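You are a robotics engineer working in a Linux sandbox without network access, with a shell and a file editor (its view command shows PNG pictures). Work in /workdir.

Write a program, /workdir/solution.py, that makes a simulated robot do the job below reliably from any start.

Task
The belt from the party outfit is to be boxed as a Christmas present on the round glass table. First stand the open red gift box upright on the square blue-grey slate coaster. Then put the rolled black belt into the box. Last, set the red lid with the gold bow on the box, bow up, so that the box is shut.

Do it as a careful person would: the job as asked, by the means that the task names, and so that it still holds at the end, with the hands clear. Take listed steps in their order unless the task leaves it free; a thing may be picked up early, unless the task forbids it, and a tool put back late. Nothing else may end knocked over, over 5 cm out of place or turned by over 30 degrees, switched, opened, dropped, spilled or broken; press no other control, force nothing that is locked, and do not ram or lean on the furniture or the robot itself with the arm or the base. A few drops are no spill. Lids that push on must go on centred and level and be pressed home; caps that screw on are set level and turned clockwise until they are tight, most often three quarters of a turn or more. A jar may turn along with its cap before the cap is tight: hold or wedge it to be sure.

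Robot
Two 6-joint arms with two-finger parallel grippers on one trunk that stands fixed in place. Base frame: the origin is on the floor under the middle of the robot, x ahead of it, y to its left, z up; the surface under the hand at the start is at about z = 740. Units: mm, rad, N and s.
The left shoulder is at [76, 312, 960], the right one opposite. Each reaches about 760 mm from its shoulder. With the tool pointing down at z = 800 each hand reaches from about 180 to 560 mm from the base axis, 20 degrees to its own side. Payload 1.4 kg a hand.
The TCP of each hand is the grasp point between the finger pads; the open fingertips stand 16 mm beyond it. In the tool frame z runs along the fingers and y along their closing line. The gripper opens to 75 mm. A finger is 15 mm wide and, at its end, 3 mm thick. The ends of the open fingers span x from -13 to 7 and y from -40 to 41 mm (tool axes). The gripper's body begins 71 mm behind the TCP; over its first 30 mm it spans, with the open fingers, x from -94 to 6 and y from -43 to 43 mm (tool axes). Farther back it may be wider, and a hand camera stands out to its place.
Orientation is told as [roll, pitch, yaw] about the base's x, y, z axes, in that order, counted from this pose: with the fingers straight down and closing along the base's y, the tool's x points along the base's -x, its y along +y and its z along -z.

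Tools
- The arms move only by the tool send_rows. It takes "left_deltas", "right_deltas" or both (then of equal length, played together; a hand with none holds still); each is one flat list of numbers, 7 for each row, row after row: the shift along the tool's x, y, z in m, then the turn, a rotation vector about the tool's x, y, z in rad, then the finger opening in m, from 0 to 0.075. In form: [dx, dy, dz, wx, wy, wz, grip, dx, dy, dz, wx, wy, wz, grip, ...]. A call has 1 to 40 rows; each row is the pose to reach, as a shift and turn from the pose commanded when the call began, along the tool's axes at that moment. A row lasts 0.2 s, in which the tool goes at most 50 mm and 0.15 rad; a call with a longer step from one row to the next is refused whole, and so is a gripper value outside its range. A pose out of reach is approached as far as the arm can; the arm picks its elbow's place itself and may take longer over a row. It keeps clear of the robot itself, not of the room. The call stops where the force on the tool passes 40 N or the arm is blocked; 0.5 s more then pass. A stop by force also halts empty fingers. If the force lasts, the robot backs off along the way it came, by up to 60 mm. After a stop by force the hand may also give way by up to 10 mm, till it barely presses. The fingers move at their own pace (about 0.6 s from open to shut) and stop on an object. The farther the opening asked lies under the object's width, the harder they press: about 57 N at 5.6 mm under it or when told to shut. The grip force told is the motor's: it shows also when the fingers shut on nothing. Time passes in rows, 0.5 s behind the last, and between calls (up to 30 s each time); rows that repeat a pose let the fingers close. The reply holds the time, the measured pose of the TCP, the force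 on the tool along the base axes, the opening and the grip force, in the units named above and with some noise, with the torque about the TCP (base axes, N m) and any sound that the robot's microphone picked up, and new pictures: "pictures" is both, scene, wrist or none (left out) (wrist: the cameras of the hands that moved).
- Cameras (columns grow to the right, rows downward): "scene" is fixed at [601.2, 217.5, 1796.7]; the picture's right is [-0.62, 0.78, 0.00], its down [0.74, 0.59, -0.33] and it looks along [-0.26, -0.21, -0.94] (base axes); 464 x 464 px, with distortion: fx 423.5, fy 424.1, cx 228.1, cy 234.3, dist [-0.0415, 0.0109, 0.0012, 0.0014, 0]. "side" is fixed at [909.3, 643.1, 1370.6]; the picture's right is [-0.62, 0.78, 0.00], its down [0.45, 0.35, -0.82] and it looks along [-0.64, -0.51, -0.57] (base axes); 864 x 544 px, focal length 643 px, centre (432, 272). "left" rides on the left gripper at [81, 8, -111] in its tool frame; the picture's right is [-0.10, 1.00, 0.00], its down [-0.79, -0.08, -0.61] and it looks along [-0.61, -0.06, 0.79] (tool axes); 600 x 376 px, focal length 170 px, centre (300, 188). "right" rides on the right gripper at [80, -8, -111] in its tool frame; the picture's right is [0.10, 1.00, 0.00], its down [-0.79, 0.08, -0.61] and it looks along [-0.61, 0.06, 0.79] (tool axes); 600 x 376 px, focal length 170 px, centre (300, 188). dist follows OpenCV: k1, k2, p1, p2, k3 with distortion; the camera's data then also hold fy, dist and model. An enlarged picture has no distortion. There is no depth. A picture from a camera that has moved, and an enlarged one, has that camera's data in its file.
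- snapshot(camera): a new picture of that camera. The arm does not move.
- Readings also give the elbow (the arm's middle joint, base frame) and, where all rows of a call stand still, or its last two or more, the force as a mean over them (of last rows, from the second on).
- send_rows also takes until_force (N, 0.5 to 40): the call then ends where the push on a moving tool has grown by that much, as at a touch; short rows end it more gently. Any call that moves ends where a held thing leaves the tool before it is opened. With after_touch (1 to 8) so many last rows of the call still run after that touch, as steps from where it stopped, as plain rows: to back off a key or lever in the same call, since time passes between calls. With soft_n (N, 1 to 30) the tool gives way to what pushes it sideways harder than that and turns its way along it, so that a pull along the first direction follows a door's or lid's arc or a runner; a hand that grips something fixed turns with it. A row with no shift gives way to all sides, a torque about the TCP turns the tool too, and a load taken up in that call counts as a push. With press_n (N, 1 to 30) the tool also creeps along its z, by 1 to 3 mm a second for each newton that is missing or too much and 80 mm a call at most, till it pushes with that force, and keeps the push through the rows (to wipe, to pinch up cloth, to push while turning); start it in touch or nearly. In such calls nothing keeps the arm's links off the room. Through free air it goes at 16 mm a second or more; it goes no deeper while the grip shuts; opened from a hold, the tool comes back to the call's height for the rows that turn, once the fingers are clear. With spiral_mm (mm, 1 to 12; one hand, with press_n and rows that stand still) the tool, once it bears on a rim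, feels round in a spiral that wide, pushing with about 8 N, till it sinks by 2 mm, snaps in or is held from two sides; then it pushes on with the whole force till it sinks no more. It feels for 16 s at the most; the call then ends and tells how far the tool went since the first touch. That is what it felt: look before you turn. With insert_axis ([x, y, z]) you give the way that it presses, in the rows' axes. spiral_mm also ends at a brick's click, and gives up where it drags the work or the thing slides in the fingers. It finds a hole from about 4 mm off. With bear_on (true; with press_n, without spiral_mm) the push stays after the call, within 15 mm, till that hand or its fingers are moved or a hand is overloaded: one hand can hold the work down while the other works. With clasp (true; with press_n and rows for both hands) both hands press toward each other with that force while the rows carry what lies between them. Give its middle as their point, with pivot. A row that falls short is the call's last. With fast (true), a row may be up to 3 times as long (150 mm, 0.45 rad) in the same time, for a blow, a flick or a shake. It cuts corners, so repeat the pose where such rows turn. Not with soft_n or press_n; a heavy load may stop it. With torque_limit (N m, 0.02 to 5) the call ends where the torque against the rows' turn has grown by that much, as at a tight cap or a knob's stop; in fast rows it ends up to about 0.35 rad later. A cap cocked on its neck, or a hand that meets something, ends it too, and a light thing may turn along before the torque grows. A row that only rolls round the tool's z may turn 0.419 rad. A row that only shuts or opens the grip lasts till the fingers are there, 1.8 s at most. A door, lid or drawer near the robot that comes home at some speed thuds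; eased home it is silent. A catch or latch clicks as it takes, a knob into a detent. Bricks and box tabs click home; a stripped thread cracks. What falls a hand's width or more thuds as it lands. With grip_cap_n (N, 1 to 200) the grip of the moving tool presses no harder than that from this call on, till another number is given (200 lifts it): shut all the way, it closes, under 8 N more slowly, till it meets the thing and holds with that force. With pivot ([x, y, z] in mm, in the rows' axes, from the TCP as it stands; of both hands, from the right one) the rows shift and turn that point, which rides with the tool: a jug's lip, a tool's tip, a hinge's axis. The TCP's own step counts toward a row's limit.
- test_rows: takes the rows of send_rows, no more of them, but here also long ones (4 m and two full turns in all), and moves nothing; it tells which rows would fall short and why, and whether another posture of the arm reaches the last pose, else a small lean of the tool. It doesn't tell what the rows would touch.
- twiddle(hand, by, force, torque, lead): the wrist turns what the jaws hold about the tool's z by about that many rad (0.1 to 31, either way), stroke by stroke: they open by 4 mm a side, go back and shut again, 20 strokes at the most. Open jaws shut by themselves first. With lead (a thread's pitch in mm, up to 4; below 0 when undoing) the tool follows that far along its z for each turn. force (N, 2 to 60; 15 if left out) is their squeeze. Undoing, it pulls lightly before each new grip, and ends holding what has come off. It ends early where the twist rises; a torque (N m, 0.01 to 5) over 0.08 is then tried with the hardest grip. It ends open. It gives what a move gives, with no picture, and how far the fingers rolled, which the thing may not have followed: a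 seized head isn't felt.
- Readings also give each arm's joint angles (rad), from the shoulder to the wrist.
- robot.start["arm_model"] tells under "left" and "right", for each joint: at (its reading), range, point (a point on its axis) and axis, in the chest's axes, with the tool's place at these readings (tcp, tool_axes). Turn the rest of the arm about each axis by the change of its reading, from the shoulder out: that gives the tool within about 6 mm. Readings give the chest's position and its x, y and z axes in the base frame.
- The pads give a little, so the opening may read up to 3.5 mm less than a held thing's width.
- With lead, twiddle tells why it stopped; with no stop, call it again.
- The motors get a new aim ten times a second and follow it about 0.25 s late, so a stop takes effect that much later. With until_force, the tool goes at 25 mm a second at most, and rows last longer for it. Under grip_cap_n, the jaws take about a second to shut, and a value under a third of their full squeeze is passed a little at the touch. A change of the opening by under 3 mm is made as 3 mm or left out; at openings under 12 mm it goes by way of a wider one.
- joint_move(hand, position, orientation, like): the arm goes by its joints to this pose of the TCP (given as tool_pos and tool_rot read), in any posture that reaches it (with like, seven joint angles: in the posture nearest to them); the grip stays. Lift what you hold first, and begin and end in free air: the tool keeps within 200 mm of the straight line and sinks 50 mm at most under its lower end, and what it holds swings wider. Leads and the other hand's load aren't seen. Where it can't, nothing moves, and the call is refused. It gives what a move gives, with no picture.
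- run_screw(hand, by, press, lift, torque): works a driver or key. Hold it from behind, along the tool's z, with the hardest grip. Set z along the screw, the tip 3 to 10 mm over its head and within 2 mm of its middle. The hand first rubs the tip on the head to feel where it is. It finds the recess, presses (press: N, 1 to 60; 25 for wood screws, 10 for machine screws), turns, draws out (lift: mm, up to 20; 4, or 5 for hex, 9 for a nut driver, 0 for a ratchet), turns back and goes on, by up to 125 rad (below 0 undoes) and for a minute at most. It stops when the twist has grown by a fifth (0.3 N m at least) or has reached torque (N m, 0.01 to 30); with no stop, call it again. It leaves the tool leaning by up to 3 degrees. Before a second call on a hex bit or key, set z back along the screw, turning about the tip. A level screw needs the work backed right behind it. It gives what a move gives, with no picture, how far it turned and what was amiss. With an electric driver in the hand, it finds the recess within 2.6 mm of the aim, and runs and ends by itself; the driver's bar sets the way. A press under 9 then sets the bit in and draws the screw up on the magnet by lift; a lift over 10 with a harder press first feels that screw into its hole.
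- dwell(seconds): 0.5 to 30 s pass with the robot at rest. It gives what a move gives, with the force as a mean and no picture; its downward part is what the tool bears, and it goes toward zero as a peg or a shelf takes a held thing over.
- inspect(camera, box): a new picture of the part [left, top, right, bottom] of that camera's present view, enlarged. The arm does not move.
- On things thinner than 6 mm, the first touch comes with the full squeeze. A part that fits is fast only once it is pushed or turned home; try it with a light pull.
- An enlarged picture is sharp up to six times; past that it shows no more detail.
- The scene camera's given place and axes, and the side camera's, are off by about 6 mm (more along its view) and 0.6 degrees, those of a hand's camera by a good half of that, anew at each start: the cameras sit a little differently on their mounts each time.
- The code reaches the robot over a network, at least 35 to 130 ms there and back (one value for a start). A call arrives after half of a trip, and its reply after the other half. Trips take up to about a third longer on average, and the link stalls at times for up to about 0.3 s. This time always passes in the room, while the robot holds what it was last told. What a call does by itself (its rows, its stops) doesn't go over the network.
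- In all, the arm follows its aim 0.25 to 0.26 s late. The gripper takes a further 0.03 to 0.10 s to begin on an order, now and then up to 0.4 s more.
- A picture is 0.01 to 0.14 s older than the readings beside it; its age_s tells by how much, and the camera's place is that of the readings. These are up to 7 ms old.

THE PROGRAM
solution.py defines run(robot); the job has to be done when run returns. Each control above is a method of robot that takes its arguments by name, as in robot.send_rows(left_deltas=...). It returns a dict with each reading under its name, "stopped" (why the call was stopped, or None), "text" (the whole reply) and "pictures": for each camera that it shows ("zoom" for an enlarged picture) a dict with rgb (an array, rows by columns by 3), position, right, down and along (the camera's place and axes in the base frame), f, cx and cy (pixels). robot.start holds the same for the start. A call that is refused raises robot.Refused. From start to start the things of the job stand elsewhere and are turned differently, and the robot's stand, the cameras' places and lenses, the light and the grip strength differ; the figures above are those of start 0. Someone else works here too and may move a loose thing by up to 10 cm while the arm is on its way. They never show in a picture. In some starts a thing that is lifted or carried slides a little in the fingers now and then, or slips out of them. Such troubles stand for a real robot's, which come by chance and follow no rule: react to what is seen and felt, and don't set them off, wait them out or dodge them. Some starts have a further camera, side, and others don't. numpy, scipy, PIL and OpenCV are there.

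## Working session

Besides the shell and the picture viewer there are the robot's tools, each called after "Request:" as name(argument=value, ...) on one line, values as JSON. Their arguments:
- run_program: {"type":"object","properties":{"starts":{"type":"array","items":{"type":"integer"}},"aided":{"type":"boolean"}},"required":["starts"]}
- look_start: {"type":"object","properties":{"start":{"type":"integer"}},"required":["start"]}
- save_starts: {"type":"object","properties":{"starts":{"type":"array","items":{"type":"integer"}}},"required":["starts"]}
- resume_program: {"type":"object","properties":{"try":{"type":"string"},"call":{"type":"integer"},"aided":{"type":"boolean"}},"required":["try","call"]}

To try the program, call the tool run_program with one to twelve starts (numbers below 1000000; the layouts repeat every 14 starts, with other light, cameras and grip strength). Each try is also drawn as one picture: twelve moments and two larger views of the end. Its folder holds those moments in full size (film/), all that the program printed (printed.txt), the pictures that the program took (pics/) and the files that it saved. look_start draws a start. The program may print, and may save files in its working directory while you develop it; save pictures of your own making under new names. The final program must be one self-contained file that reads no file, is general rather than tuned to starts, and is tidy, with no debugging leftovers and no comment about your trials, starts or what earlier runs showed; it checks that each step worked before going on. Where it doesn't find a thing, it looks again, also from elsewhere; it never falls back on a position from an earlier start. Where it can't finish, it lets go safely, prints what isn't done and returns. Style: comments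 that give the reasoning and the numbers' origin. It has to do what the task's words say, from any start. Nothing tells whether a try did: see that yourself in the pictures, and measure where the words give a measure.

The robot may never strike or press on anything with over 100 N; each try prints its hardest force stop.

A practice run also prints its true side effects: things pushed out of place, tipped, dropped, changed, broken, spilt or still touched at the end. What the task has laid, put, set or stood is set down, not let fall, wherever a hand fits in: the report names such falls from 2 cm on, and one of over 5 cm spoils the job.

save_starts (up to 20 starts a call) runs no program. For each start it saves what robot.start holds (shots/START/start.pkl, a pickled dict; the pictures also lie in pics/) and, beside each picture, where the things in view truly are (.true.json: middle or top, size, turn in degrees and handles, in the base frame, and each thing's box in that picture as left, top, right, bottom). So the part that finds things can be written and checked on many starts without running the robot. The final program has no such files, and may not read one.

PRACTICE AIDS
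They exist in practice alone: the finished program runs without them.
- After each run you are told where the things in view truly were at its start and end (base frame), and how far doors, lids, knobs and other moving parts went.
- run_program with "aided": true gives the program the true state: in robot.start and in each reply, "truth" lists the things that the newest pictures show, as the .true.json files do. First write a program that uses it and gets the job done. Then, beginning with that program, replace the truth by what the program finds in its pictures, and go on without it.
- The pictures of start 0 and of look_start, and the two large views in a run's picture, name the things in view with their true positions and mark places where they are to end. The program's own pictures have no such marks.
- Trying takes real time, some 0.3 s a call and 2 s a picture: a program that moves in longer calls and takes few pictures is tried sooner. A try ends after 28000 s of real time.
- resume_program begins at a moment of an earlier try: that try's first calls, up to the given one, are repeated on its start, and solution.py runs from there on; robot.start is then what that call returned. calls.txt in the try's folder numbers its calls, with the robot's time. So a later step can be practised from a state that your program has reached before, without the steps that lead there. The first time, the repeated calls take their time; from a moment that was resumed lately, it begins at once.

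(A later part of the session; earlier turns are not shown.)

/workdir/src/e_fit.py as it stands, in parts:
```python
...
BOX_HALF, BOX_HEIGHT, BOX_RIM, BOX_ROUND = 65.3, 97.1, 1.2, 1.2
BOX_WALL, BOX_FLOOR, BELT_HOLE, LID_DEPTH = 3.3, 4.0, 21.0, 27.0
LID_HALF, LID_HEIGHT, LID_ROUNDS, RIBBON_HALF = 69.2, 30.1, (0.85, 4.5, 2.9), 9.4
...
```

```bash
cd /workdir && cat src/i_room.py src/j_job.py
```

```text
# ---------------------------------------------------------------- looking

# What a fit may change (shifts in mm, then turns in rad), from the errors the manual gives.
CAMERA_ERROR = np.array([7, 7, 10, 0.012, 0.012, 0.012])
HAND_ERROR = np.array([15, 15, 15, 0.08, 0.08, 0.08])
MOUNT_ERROR = np.array([4, 3, 4, 0.006, 0.006, 0.006])
NUDGE = np.array([3, 3, 0.3, 0.002, 0.002, 0.03])
SLIDE = np.array([4, 4, 4, 0.06, 0.06, 0.08])
ROUGH = np.array([30, 30, 10, 0.015, 0.015, 0.3])
# The share of a thing's edge points that must be found to believe in it.
BELIEF = {"box": 0.6, "lid": 0.6, "coaster": 0.6, "belt": 0.45}


def offset(thing, base):
    """How far a thing's middle lies from that of a square one, along the latter's sides."""
    return np.abs(apply(inv(base.T), thing.place)[:2]).max()


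class Room:
    """What is known of the things, and the ways to find out more. All places are those that
    the scene camera gives; the hands are placed against the things by their own cameras."""

    def __init__(self, robot):
        self.robot, self.things = robot, {}
        self.hands = {name: Hand(robot, name) for name in ("left", "right")}
        self.lenses = {name: View(picture) for name, picture in robot.start["pictures"].items()}
        for name, hand in self.hands.items():
            hand.mount = inv(hand.read) @ self.lenses[name].T

    def others(self, *left_out):
        return [thing for thing in self.things.values() if thing not in left_out]

    def picture(self, camera, *subjects):
        """A new picture, enlarged on the subjects if there are any, with the robot blotted out."""
        lens = self.lenses[camera]
        if camera in self.hands:
            lens.T = self.hands[camera].T @ self.hands[camera].mount
        if subjects:
            points = np.concatenate([apply(thing.T, 1.2 * hull_points(thing.kind) - 3 * UP) for thing in subjects])
            uv = np.clip(lens.project(points), 0, [lens.wide, lens.height])
            low, high = np.floor(uv.min(0)), np.ceil(uv.max(0))
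            if (high - low).min() < 12:
                return self.picture(camera)
            view = View(self.robot.inspect(camera=camera, box=[int(x) for x in (*low, *high)])["pictures"]["zoom"])
        else:
            view = View(self.robot.snapshot(camera=camera)["pictures"][camera])
        view.T = lens.T
        for hand in self.hands.values():
            parts = gripper_parts(hand.side, hand.width)
            if hand.name == camera:
                for points, _ in parts[:2]:
                    view.blot(apply(hand.T, points), 3.0)
                continue
            for points, radius in parts:
                view.blot(apply(hand.T, points), radius + 8.0)
            joints = hand.chain.joints(hand.chain.inverse(hand.read)[0]) + hand.shift
            for k in range(3):
                view.blot(joints[k:k + 2], 45.0)
        return view

    def check_mount(self, hand):
        """A hand's camera sits some millimetres off its given place; the fingers show by how much."""
        hand.grip(60.0)
        lens = self.lenses[hand.name]
        lens.T = hand.mount
        u, v = lens.project(np.array([7.0, 0.0, 16.0]))
        box = [int(u - 100), int(v - 30), int(u + 100), int(v + 95)]
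        view = View(self.robot.inspect(camera=hand.name, box=box)["pictures"]["zoom"])
        view.T = hand.mount
        fingers = [Thing("finger", pose([0, side * hand.width / 2, 0], np.diag([1, side, 1]))) for side in (-1, 1)]
        fit([view], fingers, [([view], MOUNT_ERROR)], (8, 6, 4, 3, 2, 1, 1))
        if min(finger.seen(view) for finger in fingers) > 0.5:
            hand.mount = view.T

    def examine(self, kind, T, camera="scene"):
        """Takes a close look for a thing near T. Gives it, with the picture, if it is there."""
        view = self.picture(camera, Thing(kind, T))
        if kind == "belt":
            score, T = centre_belt(view, T, 22)
            guesses = [T, aim_buckle(view, T)] if score > 0.2 else []
        else:
            guesses = [T, T @ pose(R=about_z(np.pi / 2))][:2 if kind == "lid" else 1]
        tried = [Thing(kind, guess) for guess in guesses]
        for thing in tried:
            in_front = [other for other in self.others() if other.kind != kind]
            fit([view], [thing] + in_front, [([thing], ROUGH)], (12, 8, 5, 3, 1.5, 1))
        thing = max(tried, key=lambda t: t.seen(view), default=None)
        return (thing, view) if thing and thing.seen(view) > BELIEF[kind] else (None, None)

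    def search(self, kind, camera="scene"):
        """Examines the likeliest places in a picture of the whole table."""
        for _, T in candidates(self.picture(camera), kind, 5):
            thing, view = self.examine(kind, T, camera)
            if thing:
                return thing, view
        return None, None

    def floor_under(self, thing):
        box, coaster = self.things.get("box"), self.things.get("coaster")
        if thing.kind == "belt" and box and offset(thing, box) < 40:
            return box.place[2] + BOX_FLOOR
        if thing.kind != "coaster" and coaster and offset(thing, coaster) < COASTER_HALF:
            return TABLE + COASTER_HEIGHT
        return TABLE

    def level(self, thing, view):
        """Sets a thing flat on what it stands on, keeping it on its edges in the picture."""
        ray = apply(thing.T, UP * extent(thing.kind)[1]) - view.T[:3, 3]
        thing.T = pose(thing.place + ray * (self.floor_under(thing) - thing.place[2]) / ray[2], about_z(yaw_of(thing.T)))
        fit([view], [thing] + self.others(thing), [([thing], STANDING)], (3, 1.5, 1))

    def find(self, kind):
        """Looks where the thing was, and failing that, all over the table. Gives the picture."""
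        thing, view = self.examine(kind, self.things[kind].T) if kind in self.things else (None, None)
        if not thing:
            thing, view = self.search(kind)
        if not thing:
            raise Setback(f"the {kind} is not to be seen")
        self.things[kind] = thing
        if thing.place[2] < TABLE + 35:
            self.level(thing, view)
        return view

    def survey(self):
        """Finds all four things for the first time. Their known sizes, and that they stand on
        one level top, also correct the scene camera's pose."""
        views = [self.find(kind) for kind in ("lid", "box", "belt", "coaster")]
        things = self.others()
        fit(views, things, [([self.lenses["scene"]] + views, CAMERA_ERROR)] + [([t], STANDING) for t in things], (2, 1.5, 1))

    def sight(self, hand, target, widest=5 * DEG):
        """Places the hand against the target and its neighbours by the hand's own camera."""
        tcp, before = Thing("hand", hand.T), (hand.T, target.T)
        load = [hand.load] if hand.load else []
        things = [t for t in self.others() if t.kind != "belt" or t in (target, hand.load)]
        squares = [t for t in things if t.kind != "belt"]
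        wide = self.picture(hand.name)
        swing_onto(wide, [t for t in squares if t not in load], widest)
        tcp.T = wide.T @ inv(hand.mount)
        if load:
            hand.load.T = tcp.T @ hand.hold
        fit([wide], squares, [([tcp, wide] + load, HAND_ERROR)], (12, 8, 5, 3, 2))
        hand.T = tcp.T
        close = self.picture(hand.name, target)
        if target.kind == "belt":
            shift = belt_shift(close, target, 24, 12)
            for member in (tcp, wide, close):
                member.T = shifted(member.T, -shift)
        fit([wide, close], things, [([tcp, wide, close] + load, HAND_ERROR), ([target], NUDGE)], (5, 4, 2.5, 1.5, 1))
        far, turned = gap(tcp.T, hand.read)
        if target.seen(close) < 0.8 * BELIEF[target.kind] or far > 45 or turned > 10 * DEG:
            hand.T, target.T = before
            raise Setback(f"the {target.kind} is not where it was")
        hand.T = tcp.T

    def check_load(self, hand):
        """Measures how the held thing sits in the fingers; it may have slid."""
        load, before = hand.load, hand.load.T
        if hand.width < 0.4 * HELD[load.kind]:
            raise Setback(f"the {load.kind} is not in the fingers")
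        view = self.picture(hand.name, load)
        if load.kind == "belt":
            load.T = shifted(load.T, belt_shift(view, load, 9, 9))
        fit([view], [load], [([load], SLIDE)], (12, 8, 5, 3, 2, 1.5, 1))
        if load.seen(view) < 0.6 * BELIEF[load.kind] or gap(before, load.T)[0] > 20:
            load.T = before
            raise Setback(f"the {load.kind} does not sit in the fingers as it should")
        hand.hold = inv(hand.T) @ load.T

    def watch_load(self, hand, *targets):
        """Places hand, load and target by the hand's camera and the scene camera together:
        each is poor along its own line of sight."""
        tcp, load = Thing("hand", hand.T), hand.load
        far, near = self.picture("scene", load, *targets), self.picture(hand.name, load, *targets)
        things = [t for t in self.others() if t.kind != "belt"]
        fit([far], things, [([tcp, near, load], HAND_ERROR / 4)], (16, 10, 6))
        fit([far, near], things, [([tcp, near], HAND_ERROR / 2), ([load], FREE)] + [([t], NUDGE) for t in targets], (6, 4, 2.5, 1.5, 1))
        hand.T, hand.hold = tcp.T, inv(tcp.T) @ load.T

# ---------------------------------------------------------------- handling

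class Job(Room):

    def travel(self, hand, end, step=35.0):
        load = (hand.load.kind, hand.hold) if hand.load else ()
        balls = hand_balls(hand.side, hand.width, *load)
        path = route(hand, hand.T, end, balls, self.others(hand.load) + FIXTURES)
        if path is None:
            raise Setback(f"the {hand.name} hand has no free way")
        hand.go(*path, step=step)

    def park(self, hand):
        """Takes the hand out beside the beam, where it hides nothing from the scene camera."""
        spot = shifted(pose([190, hand.side * 440, 990], tool_axes(hand.side * 0.7, 0.1)) @ hand.twist, hand.shift)
        if gap(hand.T, spot)[0] > 20:
            self.travel(hand, spot, 45.0)

    def choose(self, thing, seats, hands):
        """The cheapest move for which there is also a free way."""
        others, kind = self.others(thing), thing.kind
        for move in sorted((m for hand in hands for m in moves(hand, kind, takes(hand, thing, others), seats, others)),
                           key=lambda m: m.cost):
            balls = hand_balls(move.hand.side, HELD[kind], kind, inv(move.hold))
            start, end = raised(thing.T @ move.take, 25), raised(move.seat @ move.hold, RISE[kind])
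            if route(move.hand, start, end, balls, others + FIXTURES):
                return move
        raise Setback(f"no hand can bring the {kind} to its place")

    def best_seat(self, hand, seats):
        """The seat that suits the way in which the load really sits in the fingers."""
        found = moves(hand, hand.load.kind, [(inv(hand.hold), inv(hand.hold), 0.0)], seats, self.others(hand.load))
        if not found:
            raise Setback(f"held like this, the {hand.load.kind} can't be put in its place")
        return found[0].seat

    def pick(self, thing, seats):
        """Takes a thing in a way that lets it be put on one of the seats. Gives the hand."""
        move = self.choose(thing, seats, self.hands.values())
        hand = move.hand
        hand.opening = OPEN[thing.kind]
        self.travel(hand, raised(thing.T @ move.take, HOVER))
        self.sight(hand, thing, 12 * DEG)
        # Now that the hand's error is known, another grip may suit it better.
        move = self.choose(thing, seats, [hand])
        if gap(hand.T, raised(thing.T @ move.take, HOVER))[1] > 10 * DEG:
            self.travel(hand, raised(thing.T @ move.take, HOVER))
            self.sight(hand, thing)
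        # A last look comes just over the thing, as someone may have moved it meanwhile.
        hand.go(raised(thing.T @ move.take, HOVER - 5), raised(thing.T @ move.take, HOVER - 18))
        self.sight(hand, thing, 3 * DEG)
        take = thing.T @ move.take
        hand.settle(raised(take, HOVER - 24))
        hand.go(take, step=7.0)
        if hand.T[2, 3] - take[2, 3] > 5:
            raise Setback(f"the fingers did not get down beside the {thing.kind}")
        hand.load, hand.hold, self.origin = thing, inv(move.hold), thing.T
        hand.grip(0.0)
        self.check_load(hand)
        hand.go(raised(hand.T, 25))
        self.check_load(hand)
        return hand

    def let_go(self, hand):
        kind = hand.load.kind
        hand.load = None
        hand.grip(LOOSE[kind])
        hand.go(raised(hand.T, RISE[kind]))

    def stand_box(self):
        seats = list(seats_on_coaster(self.things, self.hands))
        hand = self.pick(self.things["box"], seats)
        seat = self.best_seat(hand, seats)
        self.travel(hand, raised(seat, 25) @ inv(hand.hold), 20.0)
        self.check_load(hand)
        self.watch_load(hand)
        hand.settle(raised(seat, 12) @ inv(hand.hold))
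        self.watch_load(hand)
        hand.go(raised(seat, 8) @ inv(hand.hold), raised(seat, -4) @ inv(hand.hold), step=5.0)
        self.let_go(hand)

    def pack_belt(self):
        box = self.things["box"]
        hand = self.pick(self.things["belt"], list(seats_in_box(box)))
        seat = self.best_seat(hand, list(seats_in_box(box)))
        self.travel(hand, raised(seat, RISE["belt"]) @ inv(hand.hold), 20.0)
        self.check_load(hand)
        self.sight(hand, box)
        seat = inv(box.T) @ self.best_seat(hand, list(seats_in_box(box)))
        for height in (RISE["belt"] - 8, 50):
            hand.settle(raised(box.T @ seat, height) @ inv(hand.hold))
            self.check_load(hand)
            self.sight(hand, box, 2 * DEG)
        hand.go(raised(box.T @ seat, 42) @ inv(hand.hold), raised(box.T @ seat, -3) @ inv(hand.hold), step=7.0)
        self.let_go(hand)

    def close_box(self):
        box, lid = self.things["box"], self.things["lid"]
        hand = self.pick(lid, list(seats_on_box(box)))
        seat = inv(box.T) @ self.best_seat(hand, list(seats_on_box(box)))

        def way(corner):
            return [T @ inv(hand.hold) for T in lid_way(box.T @ seat, corner)]

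        corner = max(range(4), key=lambda k: hand.margin(np.array(way(k))).min())
        self.travel(hand, raised(way(corner)[0], 10), 20.0)
        self.check_load(hand)
        self.sight(hand, box)
        for _ in range(2):
            hand.settle(way(corner)[0])
            self.watch_load(hand, box)
        for T in way(corner)[1:]:
            hand.go(T, step=4.0)
            self.watch_load(hand, box)
        for depth in (0, 5, 10, 15):
            hand.go(raised(way(corner)[-1], -4 - depth), step=4.0)
            self.watch_load(hand, box)
        self.let_go(hand)

    def put_back(self, hand):
        """Sets the load down where it came from. The way there stays high, since the other
        things may no longer be where they were seen."""
        spot = self.origin @ inv(hand.hold)
        height = max(hand.T[2, 3] - spot[2, 3], 0)
        while height > 25 and hand.margin(raised(spot, height)) < 0.05:
            height -= 15
        if np.hypot(*(hand.T - spot)[:2, 3]) > 25:
            self.travel(hand, raised(spot, height), 20.0)
        hand.go(raised(spot, min(height, 15)), raised(spot, -3), step=7.0)
        self.let_go(hand)

    def recover(self, hand):
        """After a setback: frees the hand and lifts it over the height of the box."""
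        hand.anchor()
        if hand.load and hand.width > 0.4 * HELD[hand.load.kind]:
            self.put_back(hand)
        hand.load = None
        lifts = np.arange(0, TABLE + 180 - hand.T[2, 3], 10)
        lifts = lifts[hand.margin(raised(hand.T, lifts)) > -0.05]
        if len(lifts):
            hand.go(raised(hand.T, lifts[-1]), step=15.0)

    def next_step(self):
        """Looks the table over, with the hands out of the way, for the first step not done."""
        for hand in self.hands.values():
            self.park(hand)
        things = self.things
        self.find("lid")
        lid = things["lid"]
        if lid.place[2] > TABLE + 35:
            seated = abs(lid.place[2] - things["box"].place[2] - BOX_HEIGHT + LID_DEPTH) < 7 and tilt_of(lid.T) < 3 * DEG
            return None if seated else self.close_box
        self.find("box")
        if offset(things["box"], things["coaster"]) > 60:
            self.find("coaster")
        self.find("belt")
        if offset(things["box"], things["coaster"]) > 12:
            return self.stand_box
        return self.pack_belt if offset(things["belt"], things["box"]) > 30 else self.close_box

    def work(self):
        for hand in self.hands.values():
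            self.park(hand)
            self.check_mount(hand)
        self.survey()
        step = self.stand_box
        for _ in range(12):
            try:
                step()
            except Setback as setback:
                print(f"Setback: {setback}.")
                for hand in self.hands.values():
                    self.recover(hand)
            step = self.next_step()
            if step is None:
                return
```

```bash
cd /workdir && cat dev/spy.py dev/m1.py dev/build.sh dev/replay.py dev/sum.py dev/lib.py dev/sh.py dev/show.py dev/h2.py
```

```text
import time as _time, traceback as _tb
np.set_printoptions(precision=1,suppress=True,linewidth=190)
NAMES={'gift box':'box','gift box lid':'lid','slate coaster':'coaster','rolled belt':'belt'}
class Spy:
    def __init__(s,robot):
        s._r=robot; s.start=robot.start; s.Refused=robot.Refused; s.truth={}; s.n=0; s.last=None; s._take(robot.start); s._f=None if type(robot).__name__=='Replay' else open('replies.pkl','wb'); s._rec('start',{},robot.start)
    def _rec(s,k,kw,r):
        if s._f:
            import pickle; q=dict(r); q['pictures']={c:{a:b for a,b in p.items() if a!='rgb'} for c,p in r.get('pictures',{}).items()}; pickle.dump((k,kw,q),s._f); s._f.flush()
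    def _take(s,r):
        for t in r.get('truth') or []:
            if 'centre' in t and t['name'] in NAMES: s.truth[NAMES[t['name']]]=t
    def __getattr__(s,k):
        f=getattr(s._r,k)
        def g(**kw):
            r=f(**kw); s.n+=1; s._take(r); s._rec(k,kw,r)
            if k=='send_rows':
                s.last=r
                if r['stopped'] or 'out of reach' in r['text'] or 'sound' in r['text'].lower() or 'thud' in r['text']: print('   !!',s.n,r['stopped'],[l for l in r['text'].split('\n') if not l.startswith(('left_','right_','chest','time'))])
            return r
        return g
SPY=None
def _draw(view,things,tag):
    im=view.rgb.copy(); im[view.blind>0,2]=im[view.blind>0,2]*.7+60
    im=im.astype(np.uint8).copy()
    for t in things:
        for p in [p for e in edge_samples(view,t,things) for p in e[2]]: cv2.circle(im,(int((p[0]-.5)*16),int((p[1]-.5)*16)),10,(0,255,0) if t.kind!='lid' else (0,255,255),-1,cv2.LINE_AA,4)
    cv2.putText(im,tag,(4,30),0,0.5,(255,255,0),1)
    cv2.imwrite(f'o{getattr(view,"n",SPY.n):03d}.jpg',im[...,::-1],[cv2.IMWRITE_JPEG_QUALITY,88])
_pic=Room.picture
def _picture(s,*a,**k):
    v=_pic(s,*a,**k); v.n=SPY.n; return v
Room.picture=_picture
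_fit=fit; LAST={}
def fit(views,things,loose,reaches):
    sp=_fit(views,things,loose,reaches)
    LAST['s']=' '.join(f"{t.kind[:3]}:"+'/'.join(f"{t.found[v]}of{t.due[v]}" for v in views) for t in things if sum(t.due.values())>0); LAST['sp']=sp[0]*[1,1,1,57,57,57]
    for v in views: _draw(v,things,_tb.extract_stack()[-2].name)
    return sp
def _ps(T): return f"{T[:3,3]} y{yaw_of(T)/DEG:.1f} t{tilt_of(T)/DEG:.1f}"
def _tr(kind):
    t=SPY.truth.get(kind); return f"true {t['centre']} y{t['yaw']} t{t['tilt']} foot {t['foot_top_z'][0]}" if t else ''
def _wrap(cls,name,after):
    f=getattr(cls,name)
    def g(s,*a,**k):
        pre=[(x.T.copy(),x.hold) for x in a if isinstance(x,Hand)]
        try: r=f(s,*a,**k)
        except Setback as e: print(f'{SPY.n:3d} {name} SETBACK {e} | {LAST.get("s")}'); raise
        o=after(s,r,a,pre)
        if o: print(f'{SPY.n:3d} {name} {o}')
        return r
    setattr(cls,name,g)
def _E(h,pre): return f"{h.name[0]} dE {h.T[:3,3]-pre[0][0][:3,3]} {gap(h.T,pre[0][0])[1]/DEG:.1f} E {h.shift} {turn_vector(h.twist)/DEG} | {LAST['s']} sp {LAST['sp']}"
_wrap(Room,'examine',lambda s,r,a,p:f"{a[0]} {_ps(r[0].T) if r[0] else 'no '+_ps(a[1])} | {LAST.get('s')}")
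_wrap(Room,'find',lambda s,r,a,p:f"{a[0]} {_ps(s.things[a[0]].T)} {_tr(a[0])}")
_wrap(Room,'survey',lambda s,r,a,p:f"{LAST['s']}\n"+'\n'.join(f"      {k} {_ps(t.T)} {_tr(k)}" for k,t in s.things.items()))
_wrap(Room,'sight',lambda s,r,a,p:_E(a[0],p))
_wrap(Room,'watch_load',lambda s,r,a,p:_E(a[0],p)+f"\n      load {_ps(a[0].load.T)} {_tr(a[0].load.kind)}"+(f" | box {_ps(a[1].T)} {_tr('box')} | rel {_ps(inv(a[1].T)@a[0].load.T)}" if len(a)>1 else ''))
_wrap(Room,'check_load',lambda s,r,a,p:f"d {(inv(p[0][1])@a[0].hold)[:3,3]} {turn_vector(inv(p[0][1])@a[0].hold)/DEG} w{a[0].width} | {LAST['s']} {_ps(a[0].load.T)} {_tr(a[0].load.kind)}")
_wrap(Room,'check_mount',lambda s,r,a,p:f"{a[0].name} {a[0].mount[:3,3]-[80.5,8*a[0].side,-111]} | {LAST['s']}")
def _mv(s,m,a,p):
    T=a[0].T@m.take; return f"{a[0].kind} {m.hand.name} c{m.cost:.1f} pitch {np.arccos(-T[2,2])/DEG:.0f} m{m.hand.margin(T):.2f}/{m.hand.margin(m.seat@m.hold):.2f} skew {gap(m.take,m.hold)[1]/DEG:.0f} seat {_ps(m.seat)}"
_wrap(Job,'choose',_mv)
_wrap(Hand,'go',lambda s,r,a,p:f"{s.name[0]} err {s.T[:3,3]-a[-1][:3,3]} {gap(s.T,a[-1])[1]/DEG:.1f} F{s.force}" if VERBOSE else '')
VERBOSE=True
def spied(robot):
    global SPY
    SPY=Spy(robot); return SPY
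def run(robot):
    import contextlib
    with contextlib.redirect_stdout(open('log.txt','w')):
        try: Job(spied(robot)).work()
        except Setback as e: print('GAVE UP',e)
    print(''.join(l[:160] for l in open('log.txt') if l.startswith(('Setback','GAVE','   !!','Not','Done'))))
#!/bin/bash
# usage: build.sh main.py  -> concatenates src parts and the given main
cd /workdir; cat src/[a-y]_*.py "$@" > solution.py; python3 -m py_compile solution.py
# replay.py RUN main.py [stop_n] : runs src + spy + main on the recorded replies; overlays go to /tmp/replay
exec(open('/workdir/dev/lib.py').read())
class Done(BaseException): pass
class Replay:
    class Refused(Exception): pass
    def __init__(s,run,stop=10**9):
        s.dir=glob.glob(f'/workdir/runs/{run}*')[0]; s.rec=[]; s.stop=stop
        f=open(s.dir+'/replies.pkl','rb')
        try:
            while True: s.rec.append(pickle.load(f))
        except EOFError: pass
        s.files=iter(sorted(f for f in glob.glob(s.dir+'/pics/*.png') if not os.path.basename(f).startswith('000')))
        s.i=0; s.start=s.get(0)
    def get(s,i):
        r=s.rec[i][2]
        for c,p in r['pictures'].items(): p['rgb']=cv2.imread(next(s.files) if i else f"{s.dir}/pics/000_{c}.png")[...,::-1].copy()
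        return r
    def __getattr__(s,k):
        def g(**kw):
            MOVE=('send_rows','joint_move')
            if k in MOVE and s.i+1<len(s.rec) and s.rec[s.i+1][0] not in MOVE: return s.moved
            while k not in MOVE and s.i+1<len(s.rec) and s.rec[s.i+1][0] in MOVE:
                s.i+=1; s.moved=s.rec[s.i][2]
                for h in HANDS:
                    h.note(s.moved)
                    if h.load: h.load.T=h.T@h.hold
            s.i+=1
            if s.i<len(s.rec) and s.rec[s.i][0] in MOVE: s.moved=s.rec[s.i][2]; return s.moved
            if s.i>=len(s.rec) or s.i>s.stop: raise Done()
            if s.rec[s.i][0]!=k: print('DIVERGED at',s.i,k,'recorded',s.rec[s.i][0]); raise Done()
            return s.get(s.i)
        return g
HANDS=[]; _hi=Hand.__init__
def _hinit(s,*a): _hi(s,*a); HANDS.append(s)
Hand.__init__=_hinit
exec(open('/workdir/dev/spy.py').read())
if __name__=='__main__' and sys.argv[0].endswith('replay.py'):
    exec(open(sys.argv[2]).read())
    os.makedirs('/tmp/replay',exist_ok=True); os.chdir('/tmp/replay'); os.system('rm -f *.jpg')
    try: run(Replay(sys.argv[1],*map(int,sys.argv[3:])))
    except Done: pass
# summary of a spy log on stdin: seen shares per step kind
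import sys,re,numpy as np
np.set_printoptions(precision=2,suppress=True,linewidth=170)
R={}
for l in sys.stdin:
    m=re.match(r'\s*(\d+) (\w+) ',l)
    if 'SETBACK' in l or 'Error' in l or 'DIVERGED' in l: print(l.rstrip()[:200]); continue
    if not m: continue
    for k,v in re.findall(r'(box|lid|bel|coa):([\dof/]+)',l):
        f,d=map(int,v.split('/')[-1].split('of'))
        if d<25 and '/' in v: f,d=map(int,v.split('/')[0].split('of'))
        if d>=25: R.setdefault((m[2],k),[]).append((f/d,int(m[1])))
for k in sorted(R):
    v=sorted(R[k]); print(k,len(v),np.percentile([x[0] for x in v],[0,10,50,100]),'worst at',[x[1] for x in v[:3]])
import glob,pickle,sys,os,time,json
for _f in sorted(glob.glob('/workdir/src/[a-y]_*.py')): exec(compile(open(_f).read(),_f,'exec'))
sys.path.insert(0,'/workdir/dev')
from montage import mont,save
np.set_printoptions(precision=2,suppress=True,linewidth=170)
NAMES={'gift box':'box','gift box lid':'lid','slate coaster':'coaster','rolled belt':'belt'}
def truth_thing(t):
    T=pose([*t['centre'][:2],t['foot_top_z'][0]],about_z(t['yaw']*DEG))
    if t['name']=='rolled belt': T=T@pose([-17,0,0]); T[2,3]=round((T[2,3]+1)/4)*4
    return Thing(NAMES[t['name']],T)
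def layout(i):
    s=pickle.load(open(f'/workdir/shots/{i}/start.pkl','rb')); th={}
    for f in glob.glob(f'/workdir/shots/{i}/pics/*.true.json'):
        th.update({NAMES[t['name']]:truth_thing(t) for t in json.load(open(f))['things'] if 'centre' in t and t['name'] in NAMES})
    return s,th
def draw(view,things,k=1):
    im=view.rgb.copy(); im[view.blind>0,2]=im[view.blind>0,2]*.7+70
    im=cv2.resize(im.astype(np.uint8),None,fx=k,fy=k,interpolation=cv2.INTER_CUBIC).copy()
    for t in things:
        for p in [p for e in edge_samples(view,t,things) for p in e[2]]: cv2.circle(im,(int((p[0]*k-.5)*16),int((p[1]*k-.5)*16)),12,(0,255,0) if t.kind!='lid' else (0,255,255),-1,cv2.LINE_AA,4)
    return im
import sys,os; sys.path.insert(0,'/workdir/dev')
from montage import *
ims=[]
for f in sys.argv[2:]:
    i=cv2.imread(f)[...,::-1].copy(); cv2.putText(i,os.path.basename(f)[:-4],(4,14),0,0.5,(0,255,0),1); ims.append(i)
save('/workdir/view/z.png',mont(ims,int(sys.argv[1])))
import sys,glob,os; sys.path.insert(0,'/workdir/dev')
from montage import *
# show.py run pattern cols [idx...]
run=sys.argv[1]; run=glob.glob(f'/workdir/runs/{run}*')[0]
fs=sorted(glob.glob(f'{run}/{sys.argv[2]}'))
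if len(sys.argv)>4: fs=[fs[int(k)] for k in sys.argv[4:]]
ims=[]
for f in fs:
    i=cv2.imread(f)[...,::-1].copy(); cv2.putText(i,os.path.basename(f)[:-4],(4,14),0,0.5,(0,255,0),1); ims.append(i)
save('/workdir/view/z.png',mont(ims,int(sys.argv[3]))); print(len(fs))
exec(open('/workdir/dev/lib.py').read())
from multiprocessing import Pool
cv2.setNumThreads(1)
class Rb: pass
RISE={'box':45,'belt':108,'lid':45}
def desc(m,th):
    h=m.hand; T=th.T@m.take; P=m.seat@m.hold
    q,m1=h.chain.inverse(T); q2,m2=h.chain.inverse(P)
    return f"{h.name[0]} c{m.cost:.1f} p{np.arccos(-T[2,2])/DEG:.0f} h{wrap(yaw_of(T[:3,:3]@DOWNWARD)-q[0])/DEG:.0f}>{wrap(yaw_of(P[:3,:3]@DOWNWARD)-q2[0])/DEG:.0f} m{m1:.2f}/{m2:.2f} sk{gap(m.take,m.hold)[1]/DEG:.0f}"
def one(i):
    s,th=layout(i); r=Rb(); r.start=s
    hands={n:Hand(r,n) for n in ('left','right')}
    out=f'{i:2d}'
    for kind in ('box','belt','lid'):
        t0=time.time()
        seats=list({'box':lambda:seats_on_coaster(th,hands),'belt':lambda:seats_in_box(th['box']),'lid':lambda:seats_on_box(th['box'])}[kind]())
        others=[t for k,t in th.items() if k!=kind]
        ms=sorted([m for h in hands.values() for m in moves(h,th[kind],others,seats)],key=lambda m:m.cost)
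        if not ms: out+=f' | {kind} NONE'; continue
        m=ms[0]; t1=time.time()
        a=raised(th[kind].T@m.take,25); b=raised(m.seat@m.hold,RISE[kind]-(20 if kind=='box' else 0))
        w=route(m.hand,a,b,hand_balls(m.hand.side,HELD[kind],kind,inv(m.hold)),others+FIXTURES)
        out+=f' | {kind} {desc(m,th[kind])} '+(f'up{max(T[2,3] for T in w)-a[2,3]:.0f}' if w else 'NOWAY')+f' {t1-t0:.1f}+{time.time()-t1:.1f}s'
        th[kind].T=m.seat
    return out
with Pool(2) as P:
    for o in P.imap(one,range(14)): print(o)
```

```bash
cd /workdir && sed -i 's/LID_DEPTH = 3.3, 4.0, 21.0, 27.0/LID_DEPTH = 3.3, 4.0, 21.0, 26.0/' src/e_fit.py && sed -i 's/for depth in (0, 5, 10, 15):/for depth in (0, 4):/' src/j_job.py && dev/build.sh dev/spy.py dev/m1.py && tail -45 runs/020_start0/log.txt | cut -c1-260
```

```text
 95 check_load d [ 0.4  0.5 -0.4] [ 0.3 -0.2  0.3] w16.8 | lid:149of172 [ 517.3 -129.9  740.4] y68.2 t0.2 true [518.0, -132.0, 766.0] y68.0 t0 foot 740.0
 96 go r err [-2.6 -0.7 -4.8] 0.7 F[ 3.7  1.  -2.5]
 97 check_load d [ 0.1 -0.  -0.1] [ 0.1 -0.   0.1] w16.8 | lid:141of172 [ 514.3 -130.8  760.5] y68.2 t0.5 true [515.0, -133.0, 785.0] y68.0 t1 foot 758.0
 98 go r err [-0.4 -1.8  0.9] 0.4 F[ 0.5 -0.7  2.3]
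 99 check_load d [-0.2 -0.1  0.1] [-0.3  0.1 -0.1] w16.8 | lid:143of172 [416.2 133.7 878.3] y51.4 t8.5 true [422.0, 122.0, 896.0] y52.0 t6 foot 861.0
101 sight r dE [ 3.4 -4.6 -7.3] 3.3 E [  3.6  -6.4 -10.3] [-1.4  2.2  0.3] | lid:139of172/77of91 box:57of63/60of63 sp [3.2 3.2 0.8 1.2 0.4 1.7]
102 go r err [-0.9 -1.6 -6.4] 1.1 F[ 3.8  3.7 -1. ]
103 go r err [-0.8 -1.6 -2.8] 0.7 F[ 3.3  3.7 -0.5]
104 go r err [-1.  -1.2 -0.4] 0.4 F[4.4 6.6 0. ]
105 go r err [-1.5 -2.  -3.6] 0.6 F[-2.  -1.8  0.8]
107 watch_load r dE [-0.9  1.7 -0.5] 0.8 E [  2.8  -4.6 -10.8] [-1.3  2.7 -0.3] | lid:109of140/137of172 box:96of97/41of43 coa:0of14/0of0 sp [0.4 0.4 0.6 0.4 0.2 0.3]
      load [414.8 135.3 862.9] y52.1 t8.3 true [417.0, 129.0, 889.0] y52.0 t9 foot 849.0 | box [416.  144.8 743.9] y51.7 t0.1 true [417.0, 142.0, 793.0] y-129.0 t0 foot 744.0 | rel [ -8.   -4.9 118.9] y0.4 t8.2
108 go r err [-0.8 -0.2 -5. ] 0.6 F[ 3.   4.6 -0.4]
109 go r err [-0.5 -0.4 -3.3] 0.4 F[ 0.8  1.7 -1.9]
110 go r err [-0.1 -0.2 -0. ] 0.2 F[ 0.5  1.2 -2.8]
112 watch_load r dE [-0.   0.4 -1.9] 0.9 E [  2.7  -4.3 -12.8] [-2.2  2.6 -0.3] | lid:103of139/142of172 box:96of96/49of50 coa:0of11/0of0 sp [0.4 0.4 0.6 0.4 0.3 0.3]
      load [415.5 136.1 865.8] y51.7 t9.4 true [417.0, 129.0, 893.0] y51.0 t9 foot 851.0 | box [416.  144.8 744. ] y51.8 t0.1 true [417.0, 142.0, 793.0] y-129.0 t0 foot 744.0 | rel [ -6.9  -4.9 121.8] y-0.0 t9.3
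113 go r err [-1.3 -1.4  0.7] 0.6 F[-0.1  0.9  1.6]
115 watch_load r dE [0.2 0.1 3.4] 0.6 E [ 2.9 -4.2 -9.3] [-1.6  2.7 -0.3] | lid:119of138/122of172 box:93of93/32of32 coa:0of8/0of0 sp [0.5 0.4 1.5 0.4 0.3 0.3]
      load [416.6 133.9 849.4] y51.6 t8.3 true [418.0, 127.0, 874.0] y51.0 t9 foot 833.0 | box [416.2 144.8 744. ] y51.5 t0.2 true [417.0, 142.0, 793.0] y-129.0 t0 foot 744.0 | rel [ -8.   -7.  105.5] y0.1 t8.2
116 go r err [-0.5 -1.7 -2. ] 0.5 F[-3.4 -5.3 -0.4]
118 watch_load r dE [ 1.4 -2.3 -0.6] 0.4 E [ 4.3 -6.4 -9.9] [-1.4  2.4 -0.4] | lid:94of137/117of172 box:53of54/28of28 sp [0.5 0.5 1.5 0.5 0.3 0.3]
      load [417.5 142.5 842.9] y51.7 t8.7 true [419.0, 136.0, 868.0] y51.0 t9 foot 827.0 | box [416.4 144.8 744. ] y51.5 t0.2 true [417.0, 142.0, 793.0] y-129.0 t0 foot 744.0 | rel [-0.8 -2.2 98.9] y0.3 t8.5
119 go r err [ 0.2 -3.3 -1.9] 0.5 F[-4.6 -6.3 -0.9]
121 watch_load r dE [ 2.7  2.4 -1. ] 0.5 E [  7.   -4.1 -10.9] [-1.8  2.1 -0.2] | lid:80of113/121of172 box:0of40/40of40 sp [0.5 0.7 1.3 0.8 0.4 0.3]
      load [418.6 149.  828.2] y52.0 t0.7 true [417.0, 143.0, 854.0] y52.0 t1 foot 826.0 | box [418.7 148.4 744. ] y51.4 t0.2 true [417.0, 142.0, 793.0] y-128.0 t0 foot 744.0 | rel [ 0.7  0.5 84.2] y0.6 t0.8
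122 go r err [ 1.4  0.5 -0.3] 0.4 F[4.7 4.5 0. ]
124 watch_load r dE [ 0.6  0.2 -0.8] 0.1 E [  7.7  -3.9 -11.7] [-1.9  2.1 -0.2] | lid:79of112/117of172 box:0of42/43of43 sp [0.6 0.9 1.  1.  0.5 0.3]
      load [418.2 147.9 817.1] y51.8 t0.4 true [416.0, 142.0, 843.0] y52.0 t1 foot 816.0 | box [419.3 149.4 744. ] y51.7 t0.2 true [417.0, 142.0, 793.0] y-128.0 t0 foot 744.0 | rel [-1.6  0.1 73.1] y0.1 t0.6
125 go r err [-1.  -2.5  1.9] 0.3 F[-2.  -4.3 -0.2]
127 watch_load r dE [-0.3 -1.4  0.1] 0.3 E [  7.4  -5.3 -11.6] [-1.9  1.8 -0.3] | lid:79of112/118of172 box:0of39/41of41 sp [0.6 0.9 1.  1.  0.5 0.3]
      load [417.7 148.3 816. ] y51.8 t0.3 true [417.0, 143.0, 842.0] y52.0 t0 foot 815.0 | box [418.5 148.6 744. ] y51.7 t0.2 true [417.0, 142.0, 793.0] y-128.0 t0 foot 744.0 | rel [-0.5  0.6 72. ] y0.0 t0.2
128 go r err [ 0.7 -1.1  5.5] 0.3 F[-3.5 -7.1  1.4]
130 watch_load r dE [-0.7 -1.1  0.5] 0.3 E [  6.6  -6.4 -11.1] [-2.1  1.6 -0.2] | lid:81of110/118of172 box:0of36/41of41 sp [0.5 0.8 1.  1.  0.5 0.3]
      load [418.3 149.6 815.1] y51.6 t0.7 true [418.0, 145.0, 841.0] y51.0 t0 foot 815.0 | box [418.1 149.5 744. ] y51.7 t0.2 true [417.0, 144.0, 793.0] y-128.0 t0 foot 744.0 | rel [ 0.5 -0.1 71.2] y-0.1 t0.5
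131 go r err [ 2.6  0.7 10.2] 0.6 F[ -7.4 -10.6   4.2]
133 watch_load r dE [-0.4 -0.2  0.6] 0.1 E [  6.3  -6.6 -10.5] [-2.   1.7 -0.2] | lid:80of110/111of172 box:0of34/40of40 sp [0.5 0.8 1.  1.  0.5 0.3]
      load [420.2 153.2 814.9] y51.6 t0.6 true [420.0, 149.0, 841.0] y52.0 t0 foot 815.0 | box [419.5 152.9 744. ] y51.6 t0.2 true [420.0, 148.0, 793.0] y-128.0 t0 foot 744.0 | rel [ 1.  -0.3 70.9] y0.0 t0.4
134 go r err [ 1.3 -1.2 15. ] 0.7 F[ 0.1 -2.5  8.1]
136 watch_load r dE [-0.9 -1.9  0.4] 0.2 E [  5.4  -8.4 -10.1] [-2.   1.9 -0.2] | lid:76of112/112of172 box:33of33/40of40 sp [0.4 0.6 0.9 0.7 0.4 0.3]
      load [419.5 152.7 814.5] y51.5 t0.4 true [421.0, 150.0, 841.0] y51.0 t0 foot 815.0 | box [418.7 152.2 744. ] y51.6 t0.2 true [420.0, 149.0, 793.0] y-129.0 t0 foot 744.0 | rel [ 1.1 -0.2 70.6] y-0.0 t0.2
138 go r err [-2.8  1.9 -4.9] 0.5 F[ 3.   2.2 -1.8]
139 go r err [ 0.8 -1.2  2.9] 1.1 F[ 3.6 -2.6  2. ]
140 examine lid [419.8 153.1 815.8] y51.5 t0.4 | lid:112of190 box:32of32
140 find lid [419.8 153.1 815.8] y51.5 t0.4 true [421.0, 150.0, 841.0] y51.0 t0 foot 815.0
```

Request:
run_program(starts=[1,2,3,4,5,6], aided=true)

```text
start 1: the program ran to its end; ended at 154 s after 132 calls; force stops 0; side effects: none; picture: runs/021_start1/film.png
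truly, at the start (base frame, mm): gift box middle [549.0, 232.0, 788.0], turned 158.0 degrees; slate coaster middle [361.0, 90.0, 742.0], turned 49.0 degrees; rolled belt middle [428.0, -119.0, 759.0], turned 116.0 degrees; gift box top [549.0, 232.0, 744.0], turned 158.0 degrees; gift box lid middle [631.0, -112.0, 766.0], turned -24.0 degrees
truly, at the end (base frame, mm): gift box middle [358.0, 97.0, 793.0], turned 143.0 degrees; slate coaster middle [361.0, 90.0, 742.0], turned 49.0 degrees; rolled belt middle [362.0, 103.0, 767.0], turned 100.0 degrees; gift box top [358.0, 97.0, 748.0], turned 143.0 degrees; gift box lid middle [358.0, 98.0, 841.0], turned 53.0 degrees

start 2: the program ran to its end; ended at 160 s after 130 calls; force stops 0; side effects: none; picture: runs/021_start2/film.png
truly, at the start (base frame, mm): gift box middle [580.0, 236.0, 788.0], turned 127.0 degrees; slate coaster middle [463.0, 52.0, 742.0], turned 61.0 degrees; rolled belt middle [467.0, -235.0, 759.0], turned -113.0 degrees; gift box top [580.0, 236.0, 744.0], turned 127.0 degrees; gift box lid middle [701.0, -30.0, 766.0], turned -139.0 degrees
truly, at the end (base frame, mm): gift box middle [460.0, 50.0, 793.0], turned 132.0 degrees; slate coaster middle [463.0, 52.0, 742.0], turned 60.0 degrees; rolled belt middle [454.0, 44.0, 767.0], turned -106.0 degrees; gift box top [460.0, 50.0, 748.0], turned 132.0 degrees; gift box lid middle [461.0, 50.0, 841.0], turned -138.0 degrees

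start 3: the program ran to its end; ended at 351 s after 273 calls; force stops 0; side effects: none; picture: runs/021_start3/film.png
truly, at the start (base frame, mm): gift box middle [456.0, 216.0, 788.0], turned 112.0 degrees; slate coaster middle [301.0, -16.0, 742.0], turned 33.0 degrees; rolled belt middle [416.0, -244.0, 759.0], turned 72.0 degrees; gift box top [456.0, 216.0, 744.0], turned 112.0 degrees; gift box lid middle [641.0, -91.0, 766.0], turned 110.0 degrees
truly, at the end (base frame, mm): gift box middle [296.0, -6.0, 793.0], turned 50.0 degrees; slate coaster middle [301.0, -16.0, 742.0], turned 33.0 degrees; rolled belt middle [303.0, 2.0, 767.0], turned 91.0 degrees; gift box top [296.0, -6.0, 748.0], turned 50.0 degrees; gift box lid middle [297.0, -6.0, 841.0], turned 50.0 degrees
   !! 120 None ["left hand out of reach, approached as far as the arm can: row 19 (row 19: the arm would meet the robot's body; short by 4.0 mm and 0.035 rad)",Setback: the left arm was stopped (out of reach).
   !! 165 None ["left hand out of reach, approached as far as the arm can: row 19 (row 19: the arm would meet the robot's body; short by 4.0 mm and 0.035 rad)",Setback: the left arm was stopped (out of reach).
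   !! 212 None ["left hand out of reach, approached as far as the arm can: row 22 (row 22: the arm would meet the robot's body; short by 4.0 mm and 0.035 rad)",Setback: the left arm was stopped (out of reach).

start 4: the program ran to its end; ended at 165 s after 134 calls; force stops 0; side effects: none; picture: runs/021_start4/film.png
truly, at the start (base frame, mm): gift box middle [500.0, 133.0, 788.0], turned -152.0 degrees; slate coaster middle [339.0, 179.0, 742.0], turned 36.0 degrees; rolled belt middle [319.0, -249.0, 759.0], turned -101.0 degrees; gift box top [500.0, 133.0, 744.0], turned -152.0 degrees; gift box lid middle [554.0, -98.0, 766.0], turned 101.0 degrees; grey power bank middle [752.0, -556.0, 914.0], turned -94.0 degrees
truly, at the end (base frame, mm): gift box middle [336.0, 181.0, 793.0], turned 149.0 degrees; slate coaster middle [339.0, 179.0, 742.0], turned 36.0 degrees; rolled belt middle [333.0, 172.0, 767.0], turned -78.0 degrees; gift box top [336.0, 181.0, 748.0], turned 149.0 degrees; gift box lid middle [337.0, 181.0, 841.0], turned 149.0 degrees

start 5: the program ran to its end; ended at 367 s after 303 calls; force stops 0; side effects: none; picture: runs/021_start5/film.png
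truly, at the start (base frame, mm): gift box middle [560.0, 175.0, 788.0], turned 89.0 degrees; slate coaster middle [419.0, 77.0, 742.0], turned -86.0 degrees; rolled belt middle [419.0, -248.0, 759.0], turned -164.0 degrees; gift box top [560.0, 175.0, 744.0], turned 89.0 degrees; gift box lid middle [574.0, -32.0, 766.0], turned 45.0 degrees
truly, at the end (base frame, mm): gift box middle [423.0, 105.0, 793.0], turned 52.0 degrees; slate coaster middle [419.0, 78.0, 742.0], turned -87.0 degrees; rolled belt middle [413.0, 96.0, 767.0], turned -84.0 degrees; gift box top [423.0, 105.0, 748.0], turned 52.0 degrees; gift box lid middle [427.0, 102.0, 854.0], turned 52.0 degrees
Setback: the box is not where it was.
GAVE UP the lid is not to be seen

start 6: the program ran to its end; ended at 163 s after 135 calls; force stops 0; side effects: none; picture: runs/021_start6/film.png
truly, at the start (base frame, mm): gift box middle [479.0, 196.0, 788.0], turned 126.0 degrees; slate coaster middle [354.0, -11.0, 742.0], turned 106.0 degrees; rolled belt middle [294.0, -220.0, 759.0], turned -7.0 degrees; gift box top [479.0, 196.0, 744.0], turned 126.0 degrees; gift box lid middle [567.0, -147.0, 766.0], turned -173.0 degrees
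truly, at the end (base frame, mm): gift box middle [354.0, -7.0, 793.0], turned 135.0 degrees; slate coaster middle [354.0, -11.0, 742.0], turned 106.0 degrees; rolled belt middle [358.0, -3.0, 767.0], turned 87.0 degrees; gift box top [354.0, -7.0, 748.0], turned 135.0 degrees; gift box lid middle [355.0, -6.0, 841.0], turned -135.0 degrees
```

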